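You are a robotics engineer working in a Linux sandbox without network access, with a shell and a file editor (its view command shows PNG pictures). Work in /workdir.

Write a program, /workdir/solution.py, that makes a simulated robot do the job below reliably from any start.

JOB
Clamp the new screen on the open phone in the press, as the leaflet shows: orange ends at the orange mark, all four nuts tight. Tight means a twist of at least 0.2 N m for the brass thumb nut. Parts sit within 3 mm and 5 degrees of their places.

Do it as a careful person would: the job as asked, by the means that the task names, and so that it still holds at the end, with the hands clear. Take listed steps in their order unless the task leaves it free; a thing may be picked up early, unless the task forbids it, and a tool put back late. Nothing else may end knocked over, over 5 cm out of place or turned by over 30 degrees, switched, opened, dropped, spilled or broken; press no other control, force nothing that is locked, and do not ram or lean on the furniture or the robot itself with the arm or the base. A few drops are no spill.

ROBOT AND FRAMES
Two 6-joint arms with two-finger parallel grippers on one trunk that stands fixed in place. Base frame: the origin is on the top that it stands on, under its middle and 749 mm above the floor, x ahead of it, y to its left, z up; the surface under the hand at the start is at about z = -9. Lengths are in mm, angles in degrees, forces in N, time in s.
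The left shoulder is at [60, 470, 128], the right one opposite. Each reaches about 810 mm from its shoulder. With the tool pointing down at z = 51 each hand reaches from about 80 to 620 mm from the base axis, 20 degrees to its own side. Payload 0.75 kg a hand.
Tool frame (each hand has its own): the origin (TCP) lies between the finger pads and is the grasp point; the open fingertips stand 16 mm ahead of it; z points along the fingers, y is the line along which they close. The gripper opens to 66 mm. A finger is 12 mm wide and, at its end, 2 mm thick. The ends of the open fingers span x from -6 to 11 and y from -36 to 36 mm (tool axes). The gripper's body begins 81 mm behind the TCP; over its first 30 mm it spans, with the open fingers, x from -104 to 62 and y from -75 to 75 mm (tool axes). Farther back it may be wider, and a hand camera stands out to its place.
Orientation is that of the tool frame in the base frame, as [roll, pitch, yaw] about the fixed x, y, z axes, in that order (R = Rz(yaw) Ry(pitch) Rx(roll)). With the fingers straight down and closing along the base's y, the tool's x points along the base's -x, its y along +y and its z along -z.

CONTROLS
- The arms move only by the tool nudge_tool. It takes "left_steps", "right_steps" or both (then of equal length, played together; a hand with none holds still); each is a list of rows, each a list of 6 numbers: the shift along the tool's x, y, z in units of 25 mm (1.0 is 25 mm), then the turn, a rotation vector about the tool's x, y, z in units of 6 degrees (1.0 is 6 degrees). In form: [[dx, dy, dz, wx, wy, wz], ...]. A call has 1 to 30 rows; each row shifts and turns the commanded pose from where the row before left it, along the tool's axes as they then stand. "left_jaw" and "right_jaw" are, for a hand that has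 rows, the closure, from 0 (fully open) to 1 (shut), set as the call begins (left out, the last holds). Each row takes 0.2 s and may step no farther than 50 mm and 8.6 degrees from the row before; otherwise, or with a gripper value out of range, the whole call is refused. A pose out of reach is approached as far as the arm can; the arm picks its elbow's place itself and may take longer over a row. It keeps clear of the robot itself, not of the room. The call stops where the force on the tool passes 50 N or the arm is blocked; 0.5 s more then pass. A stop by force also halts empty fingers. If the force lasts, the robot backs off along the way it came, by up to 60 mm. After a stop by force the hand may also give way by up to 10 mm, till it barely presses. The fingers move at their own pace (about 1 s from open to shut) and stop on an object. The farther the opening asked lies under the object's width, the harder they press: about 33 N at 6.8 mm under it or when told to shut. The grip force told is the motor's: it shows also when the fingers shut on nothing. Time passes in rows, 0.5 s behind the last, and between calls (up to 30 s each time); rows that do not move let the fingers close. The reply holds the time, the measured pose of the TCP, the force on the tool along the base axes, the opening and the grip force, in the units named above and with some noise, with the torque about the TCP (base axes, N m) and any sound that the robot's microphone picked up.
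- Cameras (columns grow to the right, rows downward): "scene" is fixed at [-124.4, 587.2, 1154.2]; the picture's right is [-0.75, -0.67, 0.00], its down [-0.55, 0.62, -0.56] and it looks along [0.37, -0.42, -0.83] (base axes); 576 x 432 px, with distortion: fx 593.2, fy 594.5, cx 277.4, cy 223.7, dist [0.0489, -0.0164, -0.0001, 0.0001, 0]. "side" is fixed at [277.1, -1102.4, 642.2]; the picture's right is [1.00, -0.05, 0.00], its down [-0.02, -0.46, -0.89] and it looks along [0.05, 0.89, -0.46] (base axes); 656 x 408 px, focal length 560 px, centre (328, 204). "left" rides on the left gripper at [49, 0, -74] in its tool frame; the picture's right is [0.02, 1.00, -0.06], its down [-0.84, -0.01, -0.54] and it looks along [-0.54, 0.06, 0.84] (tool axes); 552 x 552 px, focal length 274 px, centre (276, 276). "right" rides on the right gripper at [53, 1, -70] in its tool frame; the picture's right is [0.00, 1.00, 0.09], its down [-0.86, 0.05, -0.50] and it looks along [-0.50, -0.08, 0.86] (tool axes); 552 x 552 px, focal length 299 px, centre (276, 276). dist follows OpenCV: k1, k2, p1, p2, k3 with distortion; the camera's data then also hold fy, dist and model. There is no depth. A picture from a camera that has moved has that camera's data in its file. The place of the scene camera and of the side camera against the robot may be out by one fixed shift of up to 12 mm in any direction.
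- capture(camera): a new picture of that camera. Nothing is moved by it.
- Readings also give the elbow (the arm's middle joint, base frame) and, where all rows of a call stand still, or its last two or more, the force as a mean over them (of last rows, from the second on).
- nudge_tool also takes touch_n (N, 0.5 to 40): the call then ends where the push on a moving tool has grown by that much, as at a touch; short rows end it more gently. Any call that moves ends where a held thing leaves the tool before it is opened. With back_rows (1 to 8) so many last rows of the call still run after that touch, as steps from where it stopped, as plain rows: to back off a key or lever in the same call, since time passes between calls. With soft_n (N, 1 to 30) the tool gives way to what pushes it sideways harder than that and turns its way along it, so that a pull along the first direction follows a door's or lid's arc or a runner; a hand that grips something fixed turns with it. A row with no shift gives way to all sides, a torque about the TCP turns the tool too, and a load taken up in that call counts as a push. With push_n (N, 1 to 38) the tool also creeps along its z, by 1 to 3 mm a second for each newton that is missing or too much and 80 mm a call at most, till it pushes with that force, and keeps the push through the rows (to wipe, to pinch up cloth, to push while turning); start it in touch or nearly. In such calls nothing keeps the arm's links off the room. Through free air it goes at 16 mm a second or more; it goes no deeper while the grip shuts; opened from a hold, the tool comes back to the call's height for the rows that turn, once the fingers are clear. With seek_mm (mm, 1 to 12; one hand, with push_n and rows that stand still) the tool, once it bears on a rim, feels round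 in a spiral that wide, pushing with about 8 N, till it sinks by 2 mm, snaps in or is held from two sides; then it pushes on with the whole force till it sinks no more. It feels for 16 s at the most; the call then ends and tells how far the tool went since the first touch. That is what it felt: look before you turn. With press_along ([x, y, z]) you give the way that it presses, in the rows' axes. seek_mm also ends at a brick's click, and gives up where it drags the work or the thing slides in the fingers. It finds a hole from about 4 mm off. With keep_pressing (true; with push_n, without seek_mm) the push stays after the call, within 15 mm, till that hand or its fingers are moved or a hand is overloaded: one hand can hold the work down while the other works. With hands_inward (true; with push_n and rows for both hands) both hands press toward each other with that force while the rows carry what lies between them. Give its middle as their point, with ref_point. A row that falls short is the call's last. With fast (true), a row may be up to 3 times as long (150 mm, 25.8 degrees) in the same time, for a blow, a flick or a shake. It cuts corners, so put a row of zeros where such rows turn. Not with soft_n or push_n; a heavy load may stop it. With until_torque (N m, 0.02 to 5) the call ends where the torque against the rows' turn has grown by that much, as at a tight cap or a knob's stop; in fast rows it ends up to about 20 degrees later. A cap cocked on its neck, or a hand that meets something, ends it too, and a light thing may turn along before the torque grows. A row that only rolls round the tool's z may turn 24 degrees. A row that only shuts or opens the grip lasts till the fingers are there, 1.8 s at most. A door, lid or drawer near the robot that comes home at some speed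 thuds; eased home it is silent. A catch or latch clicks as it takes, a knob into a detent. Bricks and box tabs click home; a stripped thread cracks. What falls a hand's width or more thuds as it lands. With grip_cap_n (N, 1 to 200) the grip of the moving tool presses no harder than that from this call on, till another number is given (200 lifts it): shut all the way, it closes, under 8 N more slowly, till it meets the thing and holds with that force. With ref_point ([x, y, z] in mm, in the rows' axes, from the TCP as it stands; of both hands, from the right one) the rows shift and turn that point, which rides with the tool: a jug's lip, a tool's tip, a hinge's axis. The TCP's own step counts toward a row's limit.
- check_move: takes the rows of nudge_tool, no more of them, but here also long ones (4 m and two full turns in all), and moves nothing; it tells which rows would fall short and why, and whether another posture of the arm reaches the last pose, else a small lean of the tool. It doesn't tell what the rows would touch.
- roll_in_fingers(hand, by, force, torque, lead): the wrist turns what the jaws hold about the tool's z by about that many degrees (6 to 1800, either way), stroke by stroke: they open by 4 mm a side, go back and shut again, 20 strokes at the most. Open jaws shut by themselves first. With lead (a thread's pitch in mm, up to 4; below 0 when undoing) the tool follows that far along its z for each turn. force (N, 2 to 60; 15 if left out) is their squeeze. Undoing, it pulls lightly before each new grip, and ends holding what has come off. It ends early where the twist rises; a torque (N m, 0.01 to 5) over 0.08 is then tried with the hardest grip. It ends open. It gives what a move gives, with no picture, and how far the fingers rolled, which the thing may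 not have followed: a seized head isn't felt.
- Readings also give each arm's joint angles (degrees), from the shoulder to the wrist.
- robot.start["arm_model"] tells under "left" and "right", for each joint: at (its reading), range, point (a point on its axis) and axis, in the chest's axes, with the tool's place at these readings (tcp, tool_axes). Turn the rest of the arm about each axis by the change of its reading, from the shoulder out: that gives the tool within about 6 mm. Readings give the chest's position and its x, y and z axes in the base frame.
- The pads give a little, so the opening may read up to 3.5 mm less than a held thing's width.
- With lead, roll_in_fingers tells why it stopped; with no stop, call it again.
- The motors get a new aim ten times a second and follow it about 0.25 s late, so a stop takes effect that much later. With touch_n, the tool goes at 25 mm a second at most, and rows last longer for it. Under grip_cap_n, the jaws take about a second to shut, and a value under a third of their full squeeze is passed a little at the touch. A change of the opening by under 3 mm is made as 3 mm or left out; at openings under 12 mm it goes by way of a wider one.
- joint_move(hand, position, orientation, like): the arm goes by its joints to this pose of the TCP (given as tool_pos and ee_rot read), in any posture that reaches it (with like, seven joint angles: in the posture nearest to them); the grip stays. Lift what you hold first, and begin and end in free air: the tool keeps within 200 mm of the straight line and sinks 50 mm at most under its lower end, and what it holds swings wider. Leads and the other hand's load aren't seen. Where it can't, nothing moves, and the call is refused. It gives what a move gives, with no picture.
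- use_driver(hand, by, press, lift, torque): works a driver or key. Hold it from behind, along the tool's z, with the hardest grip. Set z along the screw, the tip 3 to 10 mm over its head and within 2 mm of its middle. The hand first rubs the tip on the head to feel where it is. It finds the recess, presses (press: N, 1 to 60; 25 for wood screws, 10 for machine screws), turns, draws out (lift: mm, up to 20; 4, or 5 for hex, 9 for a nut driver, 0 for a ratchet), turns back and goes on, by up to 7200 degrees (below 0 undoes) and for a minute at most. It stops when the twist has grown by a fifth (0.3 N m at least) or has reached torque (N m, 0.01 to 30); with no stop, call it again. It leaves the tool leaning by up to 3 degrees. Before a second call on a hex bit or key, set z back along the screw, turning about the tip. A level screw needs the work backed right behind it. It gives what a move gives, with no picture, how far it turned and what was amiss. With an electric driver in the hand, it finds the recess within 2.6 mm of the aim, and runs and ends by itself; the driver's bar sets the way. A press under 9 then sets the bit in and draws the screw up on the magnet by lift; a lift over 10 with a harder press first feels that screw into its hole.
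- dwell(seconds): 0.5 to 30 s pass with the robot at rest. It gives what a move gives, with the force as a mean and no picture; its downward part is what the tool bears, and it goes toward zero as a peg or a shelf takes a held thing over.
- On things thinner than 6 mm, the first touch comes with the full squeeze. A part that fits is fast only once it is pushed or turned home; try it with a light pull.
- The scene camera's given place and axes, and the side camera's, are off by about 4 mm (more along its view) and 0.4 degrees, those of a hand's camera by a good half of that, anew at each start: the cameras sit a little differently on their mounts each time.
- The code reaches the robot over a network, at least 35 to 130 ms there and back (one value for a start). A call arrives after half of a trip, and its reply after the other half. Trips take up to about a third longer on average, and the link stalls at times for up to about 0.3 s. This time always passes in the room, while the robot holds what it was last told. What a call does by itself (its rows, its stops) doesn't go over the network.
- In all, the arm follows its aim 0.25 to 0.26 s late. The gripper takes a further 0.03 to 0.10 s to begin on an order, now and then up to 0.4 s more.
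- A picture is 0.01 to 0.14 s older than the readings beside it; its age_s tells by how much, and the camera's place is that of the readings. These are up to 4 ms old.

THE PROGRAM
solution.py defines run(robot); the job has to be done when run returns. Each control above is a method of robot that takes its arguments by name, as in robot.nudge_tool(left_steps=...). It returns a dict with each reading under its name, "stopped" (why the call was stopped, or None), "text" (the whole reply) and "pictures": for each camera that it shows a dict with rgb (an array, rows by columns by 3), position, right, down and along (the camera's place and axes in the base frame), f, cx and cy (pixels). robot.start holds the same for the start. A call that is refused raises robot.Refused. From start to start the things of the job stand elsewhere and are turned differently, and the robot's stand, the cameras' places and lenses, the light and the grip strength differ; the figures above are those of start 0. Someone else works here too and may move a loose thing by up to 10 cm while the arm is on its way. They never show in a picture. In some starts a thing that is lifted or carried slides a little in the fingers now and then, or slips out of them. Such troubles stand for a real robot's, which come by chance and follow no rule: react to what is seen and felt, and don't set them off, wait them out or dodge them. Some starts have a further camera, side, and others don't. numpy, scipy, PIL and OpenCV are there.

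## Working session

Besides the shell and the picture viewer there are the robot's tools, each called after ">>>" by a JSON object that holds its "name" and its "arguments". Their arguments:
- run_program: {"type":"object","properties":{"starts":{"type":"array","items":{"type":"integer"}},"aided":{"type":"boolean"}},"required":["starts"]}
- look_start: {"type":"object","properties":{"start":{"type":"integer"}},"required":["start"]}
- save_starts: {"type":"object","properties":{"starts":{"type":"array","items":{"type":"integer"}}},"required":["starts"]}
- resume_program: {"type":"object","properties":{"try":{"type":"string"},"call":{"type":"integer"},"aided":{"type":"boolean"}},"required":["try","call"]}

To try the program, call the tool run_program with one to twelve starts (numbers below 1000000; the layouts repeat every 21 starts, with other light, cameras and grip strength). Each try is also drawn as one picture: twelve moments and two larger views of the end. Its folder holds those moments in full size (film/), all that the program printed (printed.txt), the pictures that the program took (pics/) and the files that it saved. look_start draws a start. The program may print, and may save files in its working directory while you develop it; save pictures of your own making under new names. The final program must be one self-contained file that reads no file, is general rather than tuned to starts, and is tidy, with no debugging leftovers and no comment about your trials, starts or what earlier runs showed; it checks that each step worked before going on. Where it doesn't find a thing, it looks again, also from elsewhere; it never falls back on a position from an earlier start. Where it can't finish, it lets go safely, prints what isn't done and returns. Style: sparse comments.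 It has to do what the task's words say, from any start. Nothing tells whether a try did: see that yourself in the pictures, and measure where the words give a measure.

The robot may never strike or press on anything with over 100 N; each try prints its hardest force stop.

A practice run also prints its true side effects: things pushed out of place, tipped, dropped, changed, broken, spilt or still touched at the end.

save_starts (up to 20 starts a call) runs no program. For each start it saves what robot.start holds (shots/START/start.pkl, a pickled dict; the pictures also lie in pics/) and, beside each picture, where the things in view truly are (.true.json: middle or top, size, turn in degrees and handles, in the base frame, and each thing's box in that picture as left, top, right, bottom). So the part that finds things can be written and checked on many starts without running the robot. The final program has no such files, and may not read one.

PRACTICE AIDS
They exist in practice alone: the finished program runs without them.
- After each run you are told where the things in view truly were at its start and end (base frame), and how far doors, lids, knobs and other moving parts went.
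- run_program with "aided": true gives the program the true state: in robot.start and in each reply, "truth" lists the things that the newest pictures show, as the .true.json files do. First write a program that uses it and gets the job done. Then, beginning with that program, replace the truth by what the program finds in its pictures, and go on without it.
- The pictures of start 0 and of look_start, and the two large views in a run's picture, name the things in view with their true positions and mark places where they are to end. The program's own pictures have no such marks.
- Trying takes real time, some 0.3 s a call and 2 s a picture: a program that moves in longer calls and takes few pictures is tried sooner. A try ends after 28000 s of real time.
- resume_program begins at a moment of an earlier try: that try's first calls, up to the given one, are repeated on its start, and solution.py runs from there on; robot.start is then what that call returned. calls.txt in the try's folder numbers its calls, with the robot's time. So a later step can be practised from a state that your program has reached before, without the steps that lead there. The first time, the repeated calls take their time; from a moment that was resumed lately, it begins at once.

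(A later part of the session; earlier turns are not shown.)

View /workdir/v/a.png

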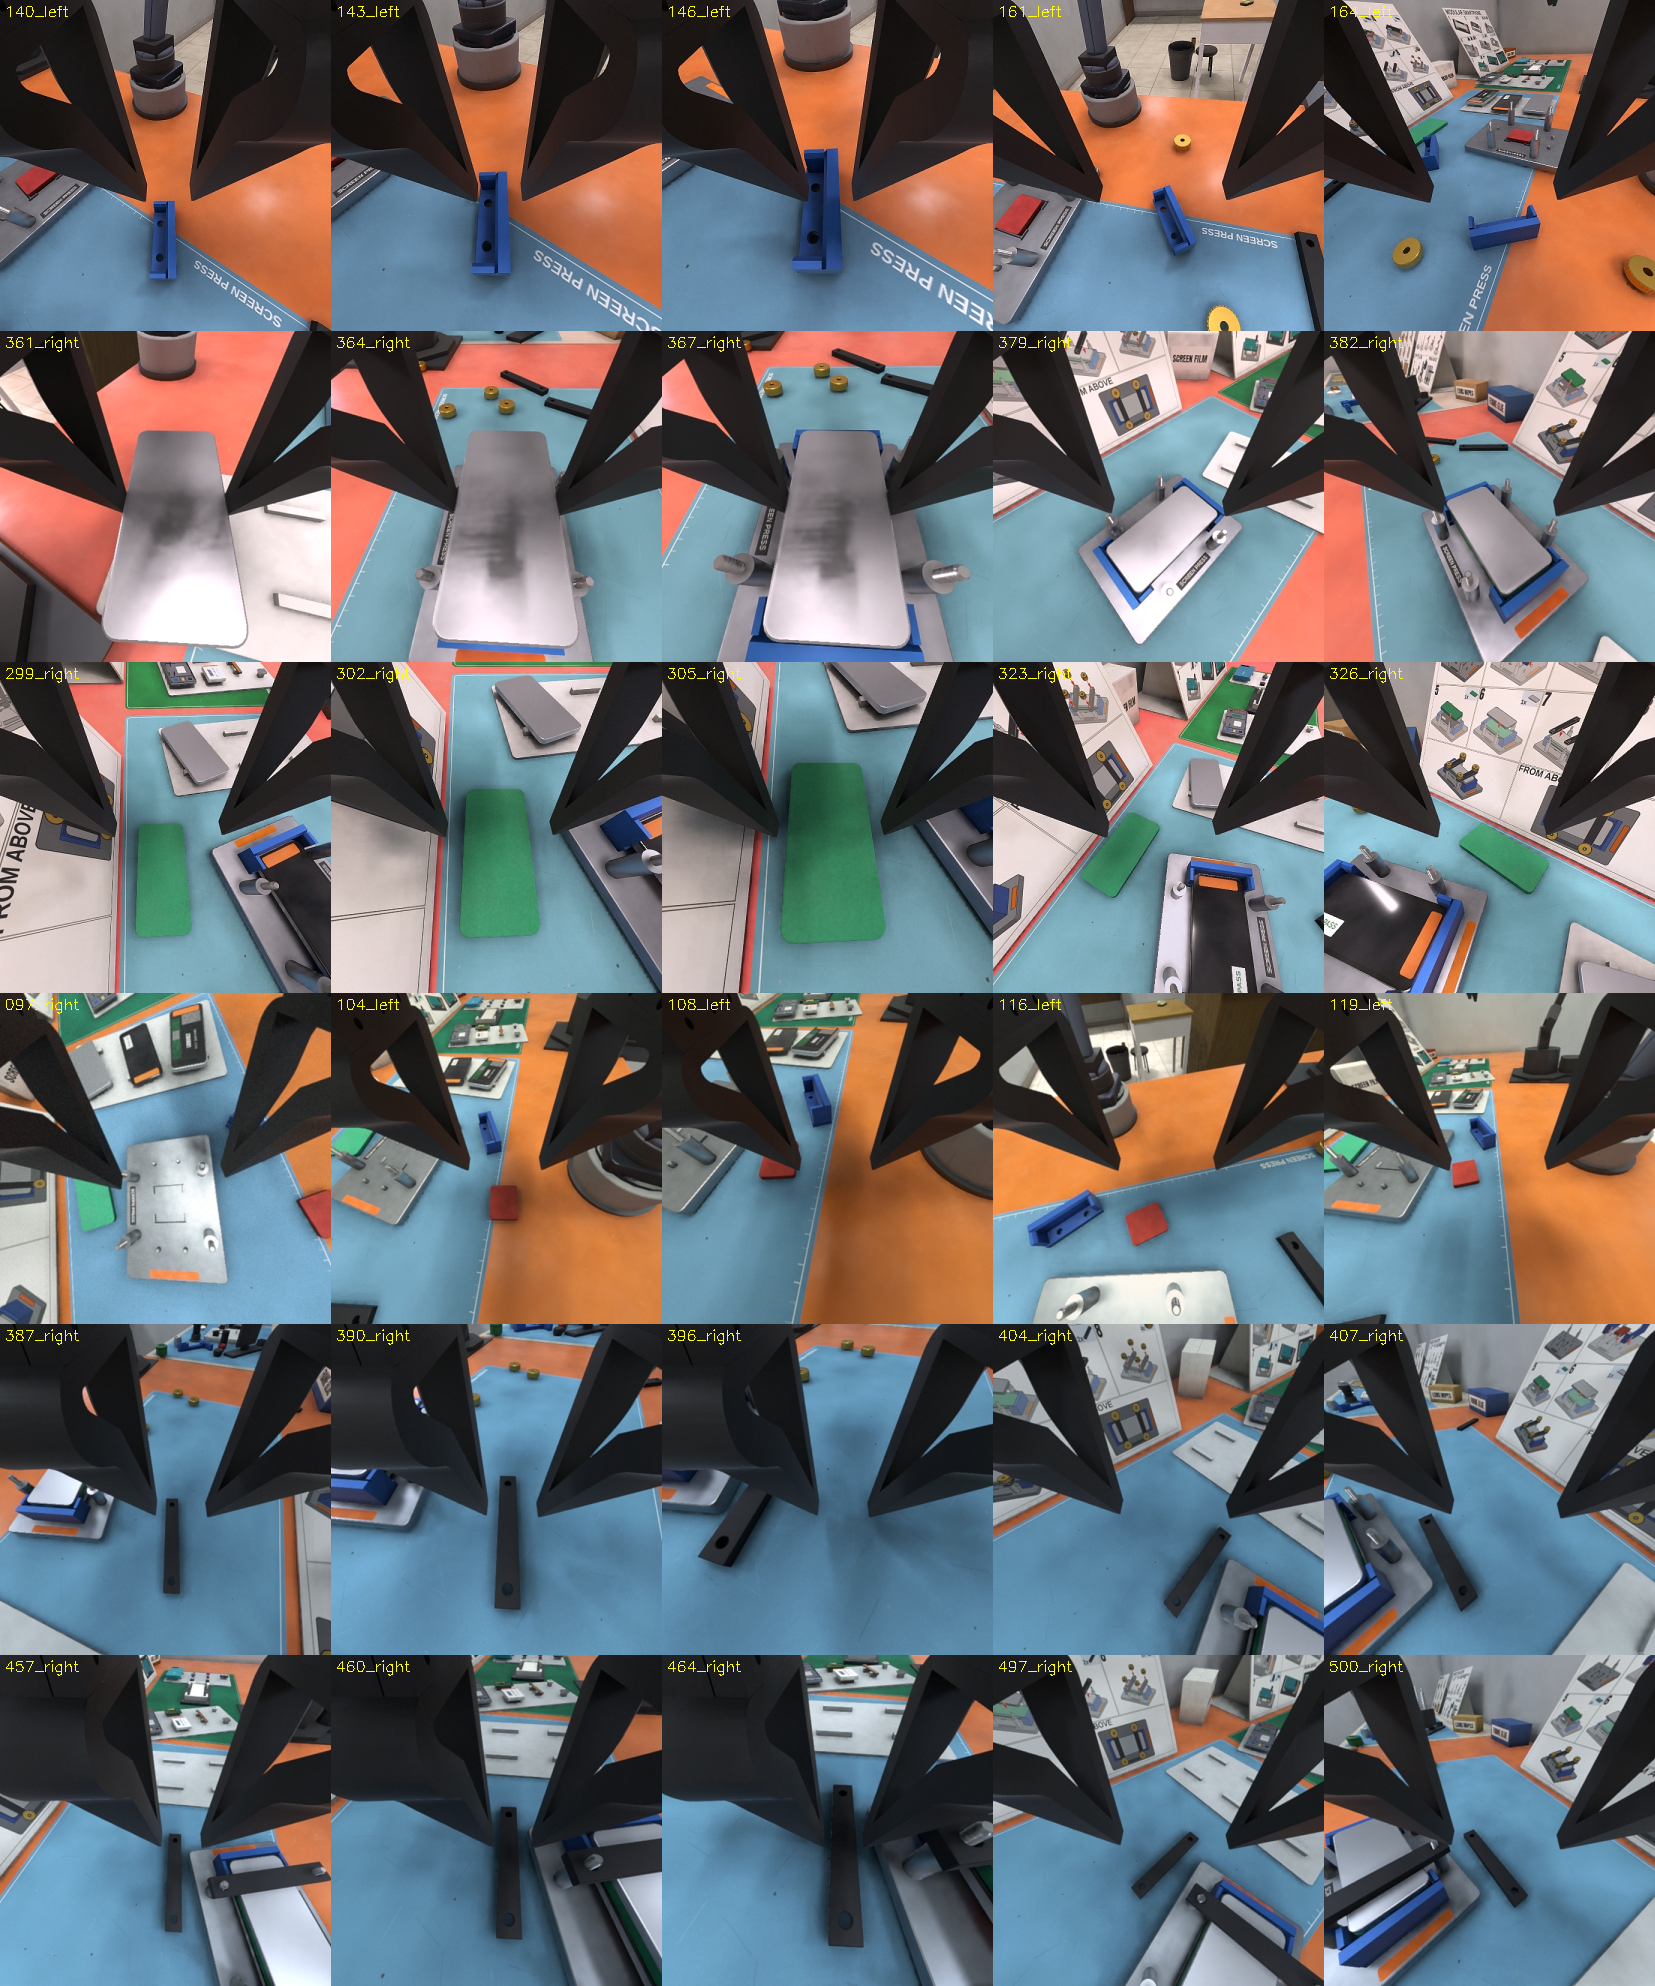

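View /workdir/v/b.png

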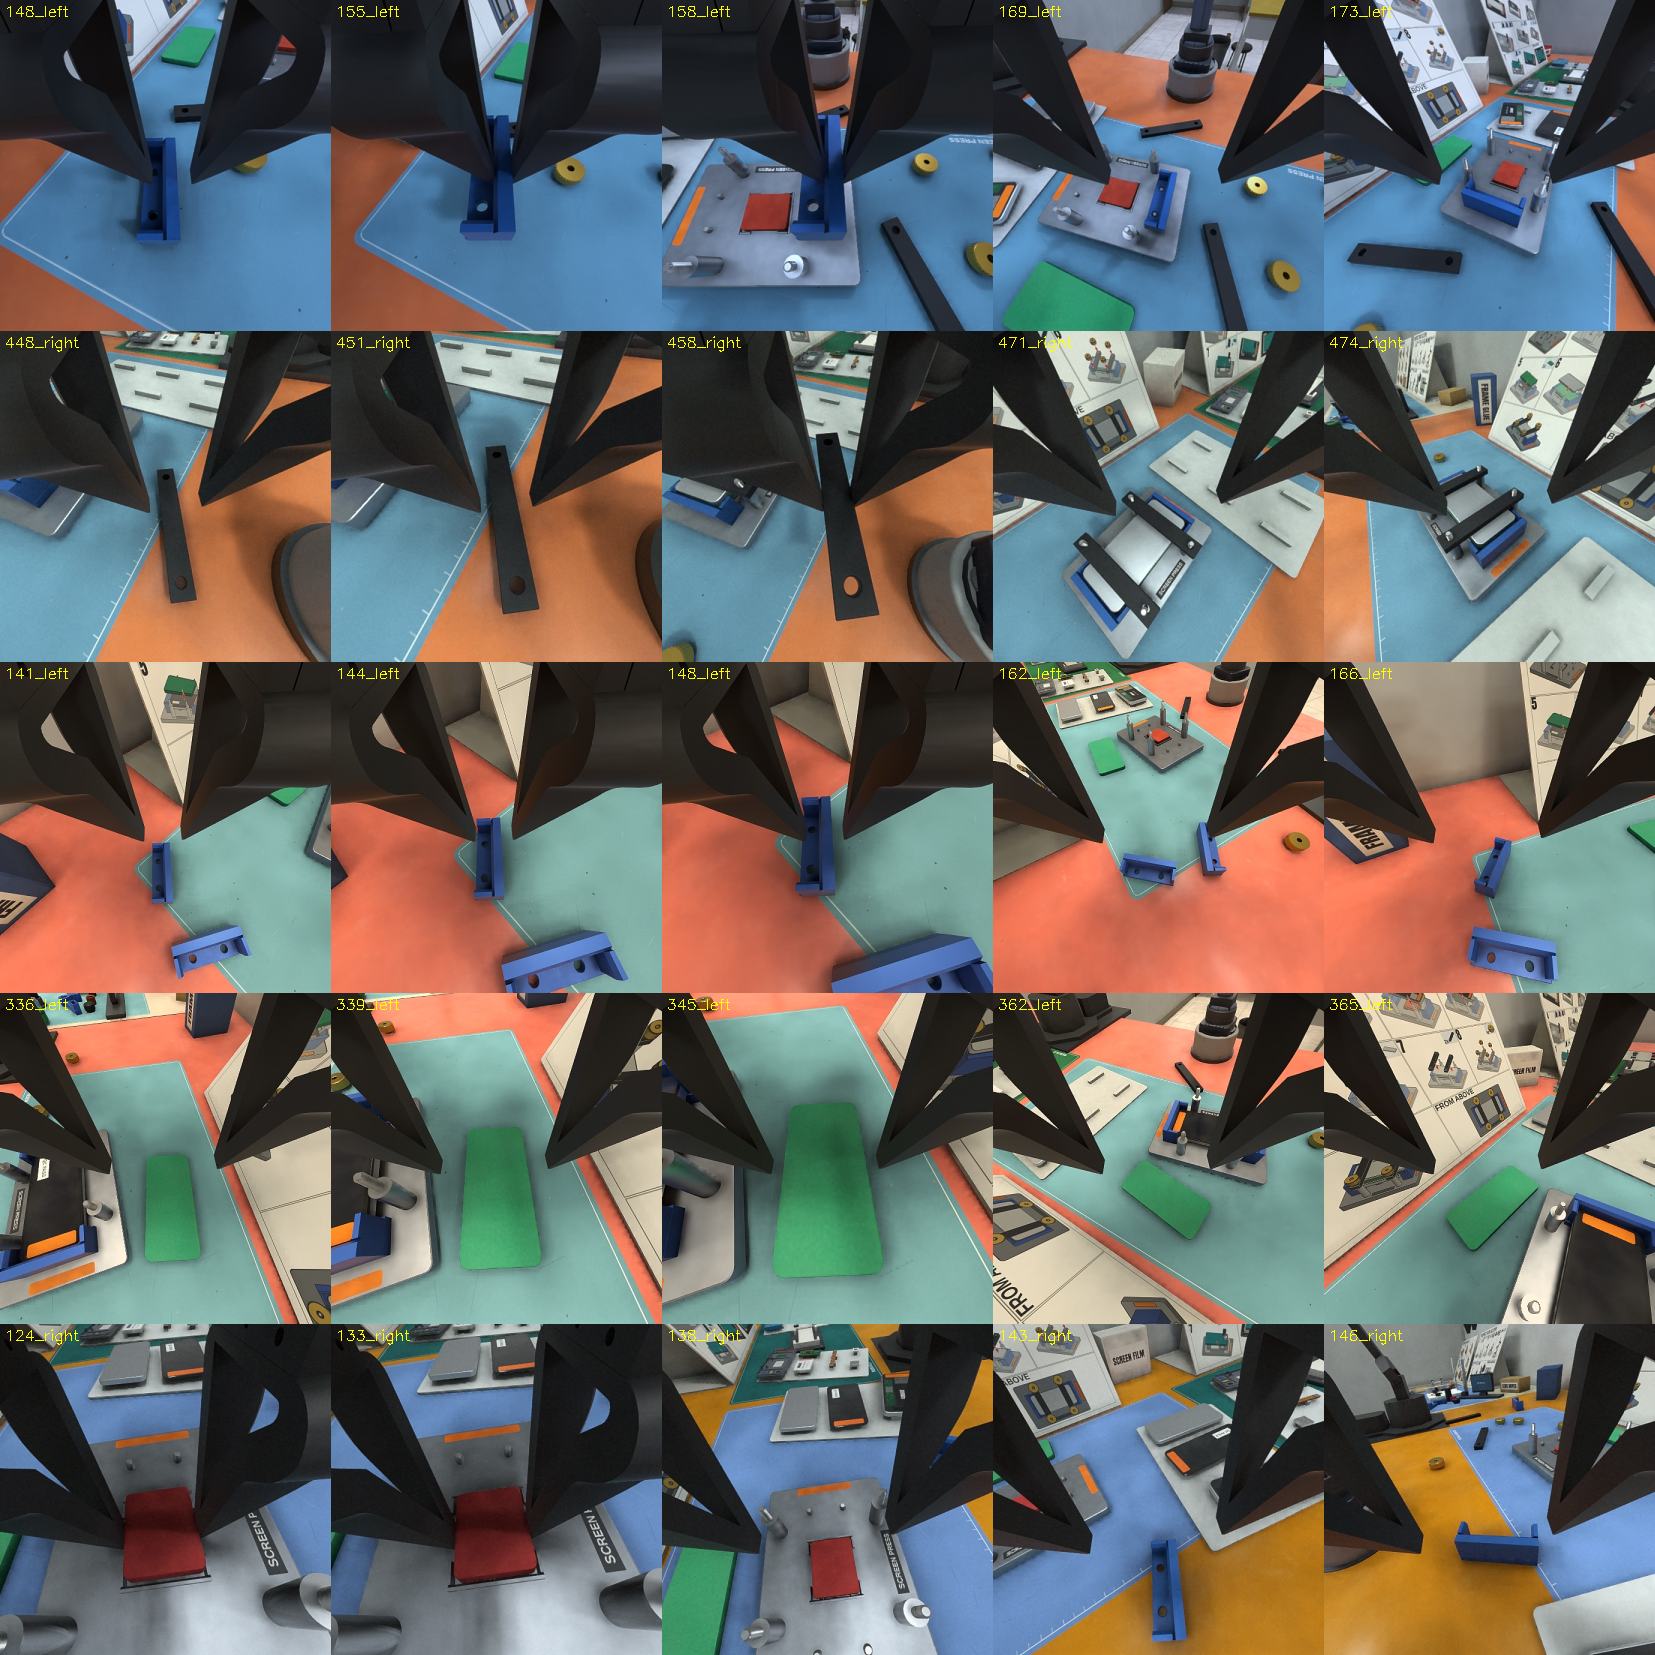

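View /workdir/v/c.png

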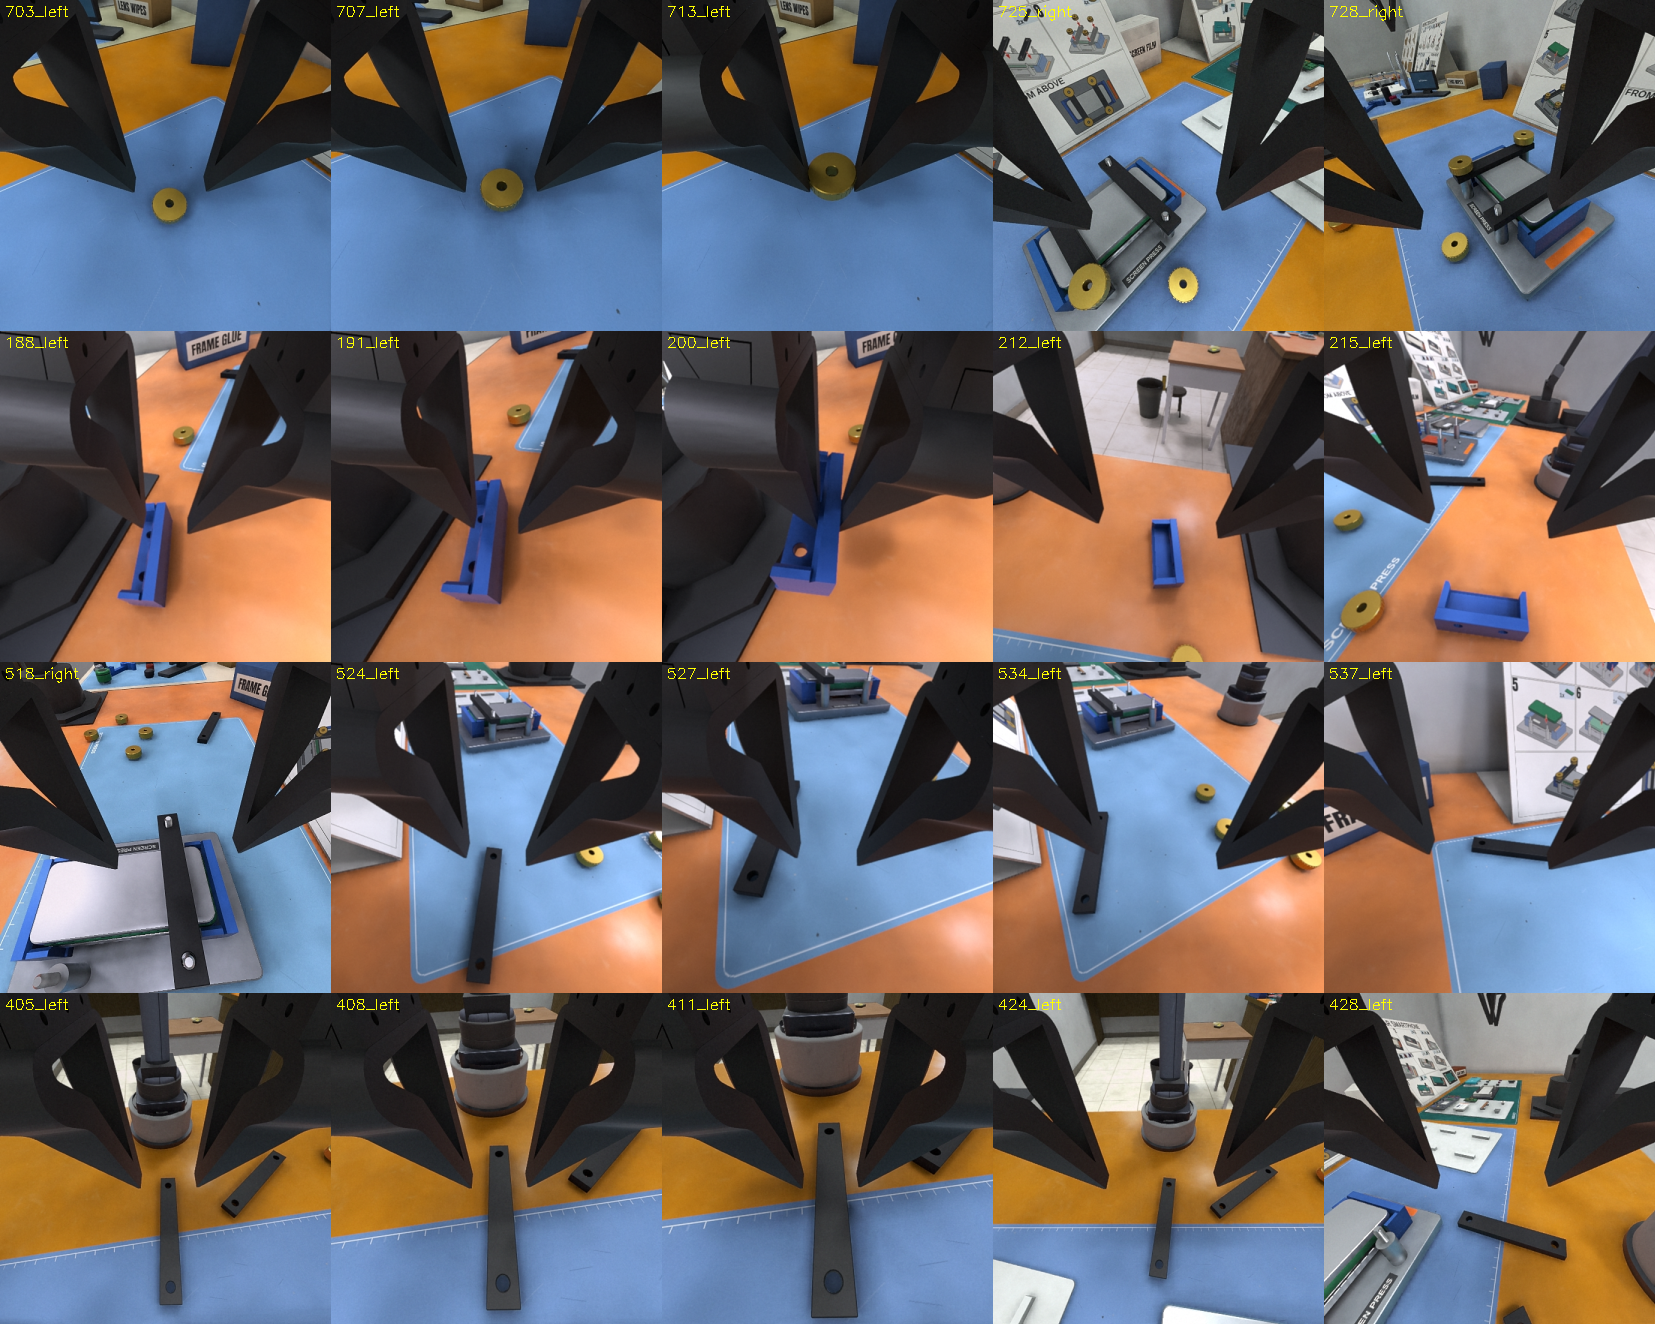

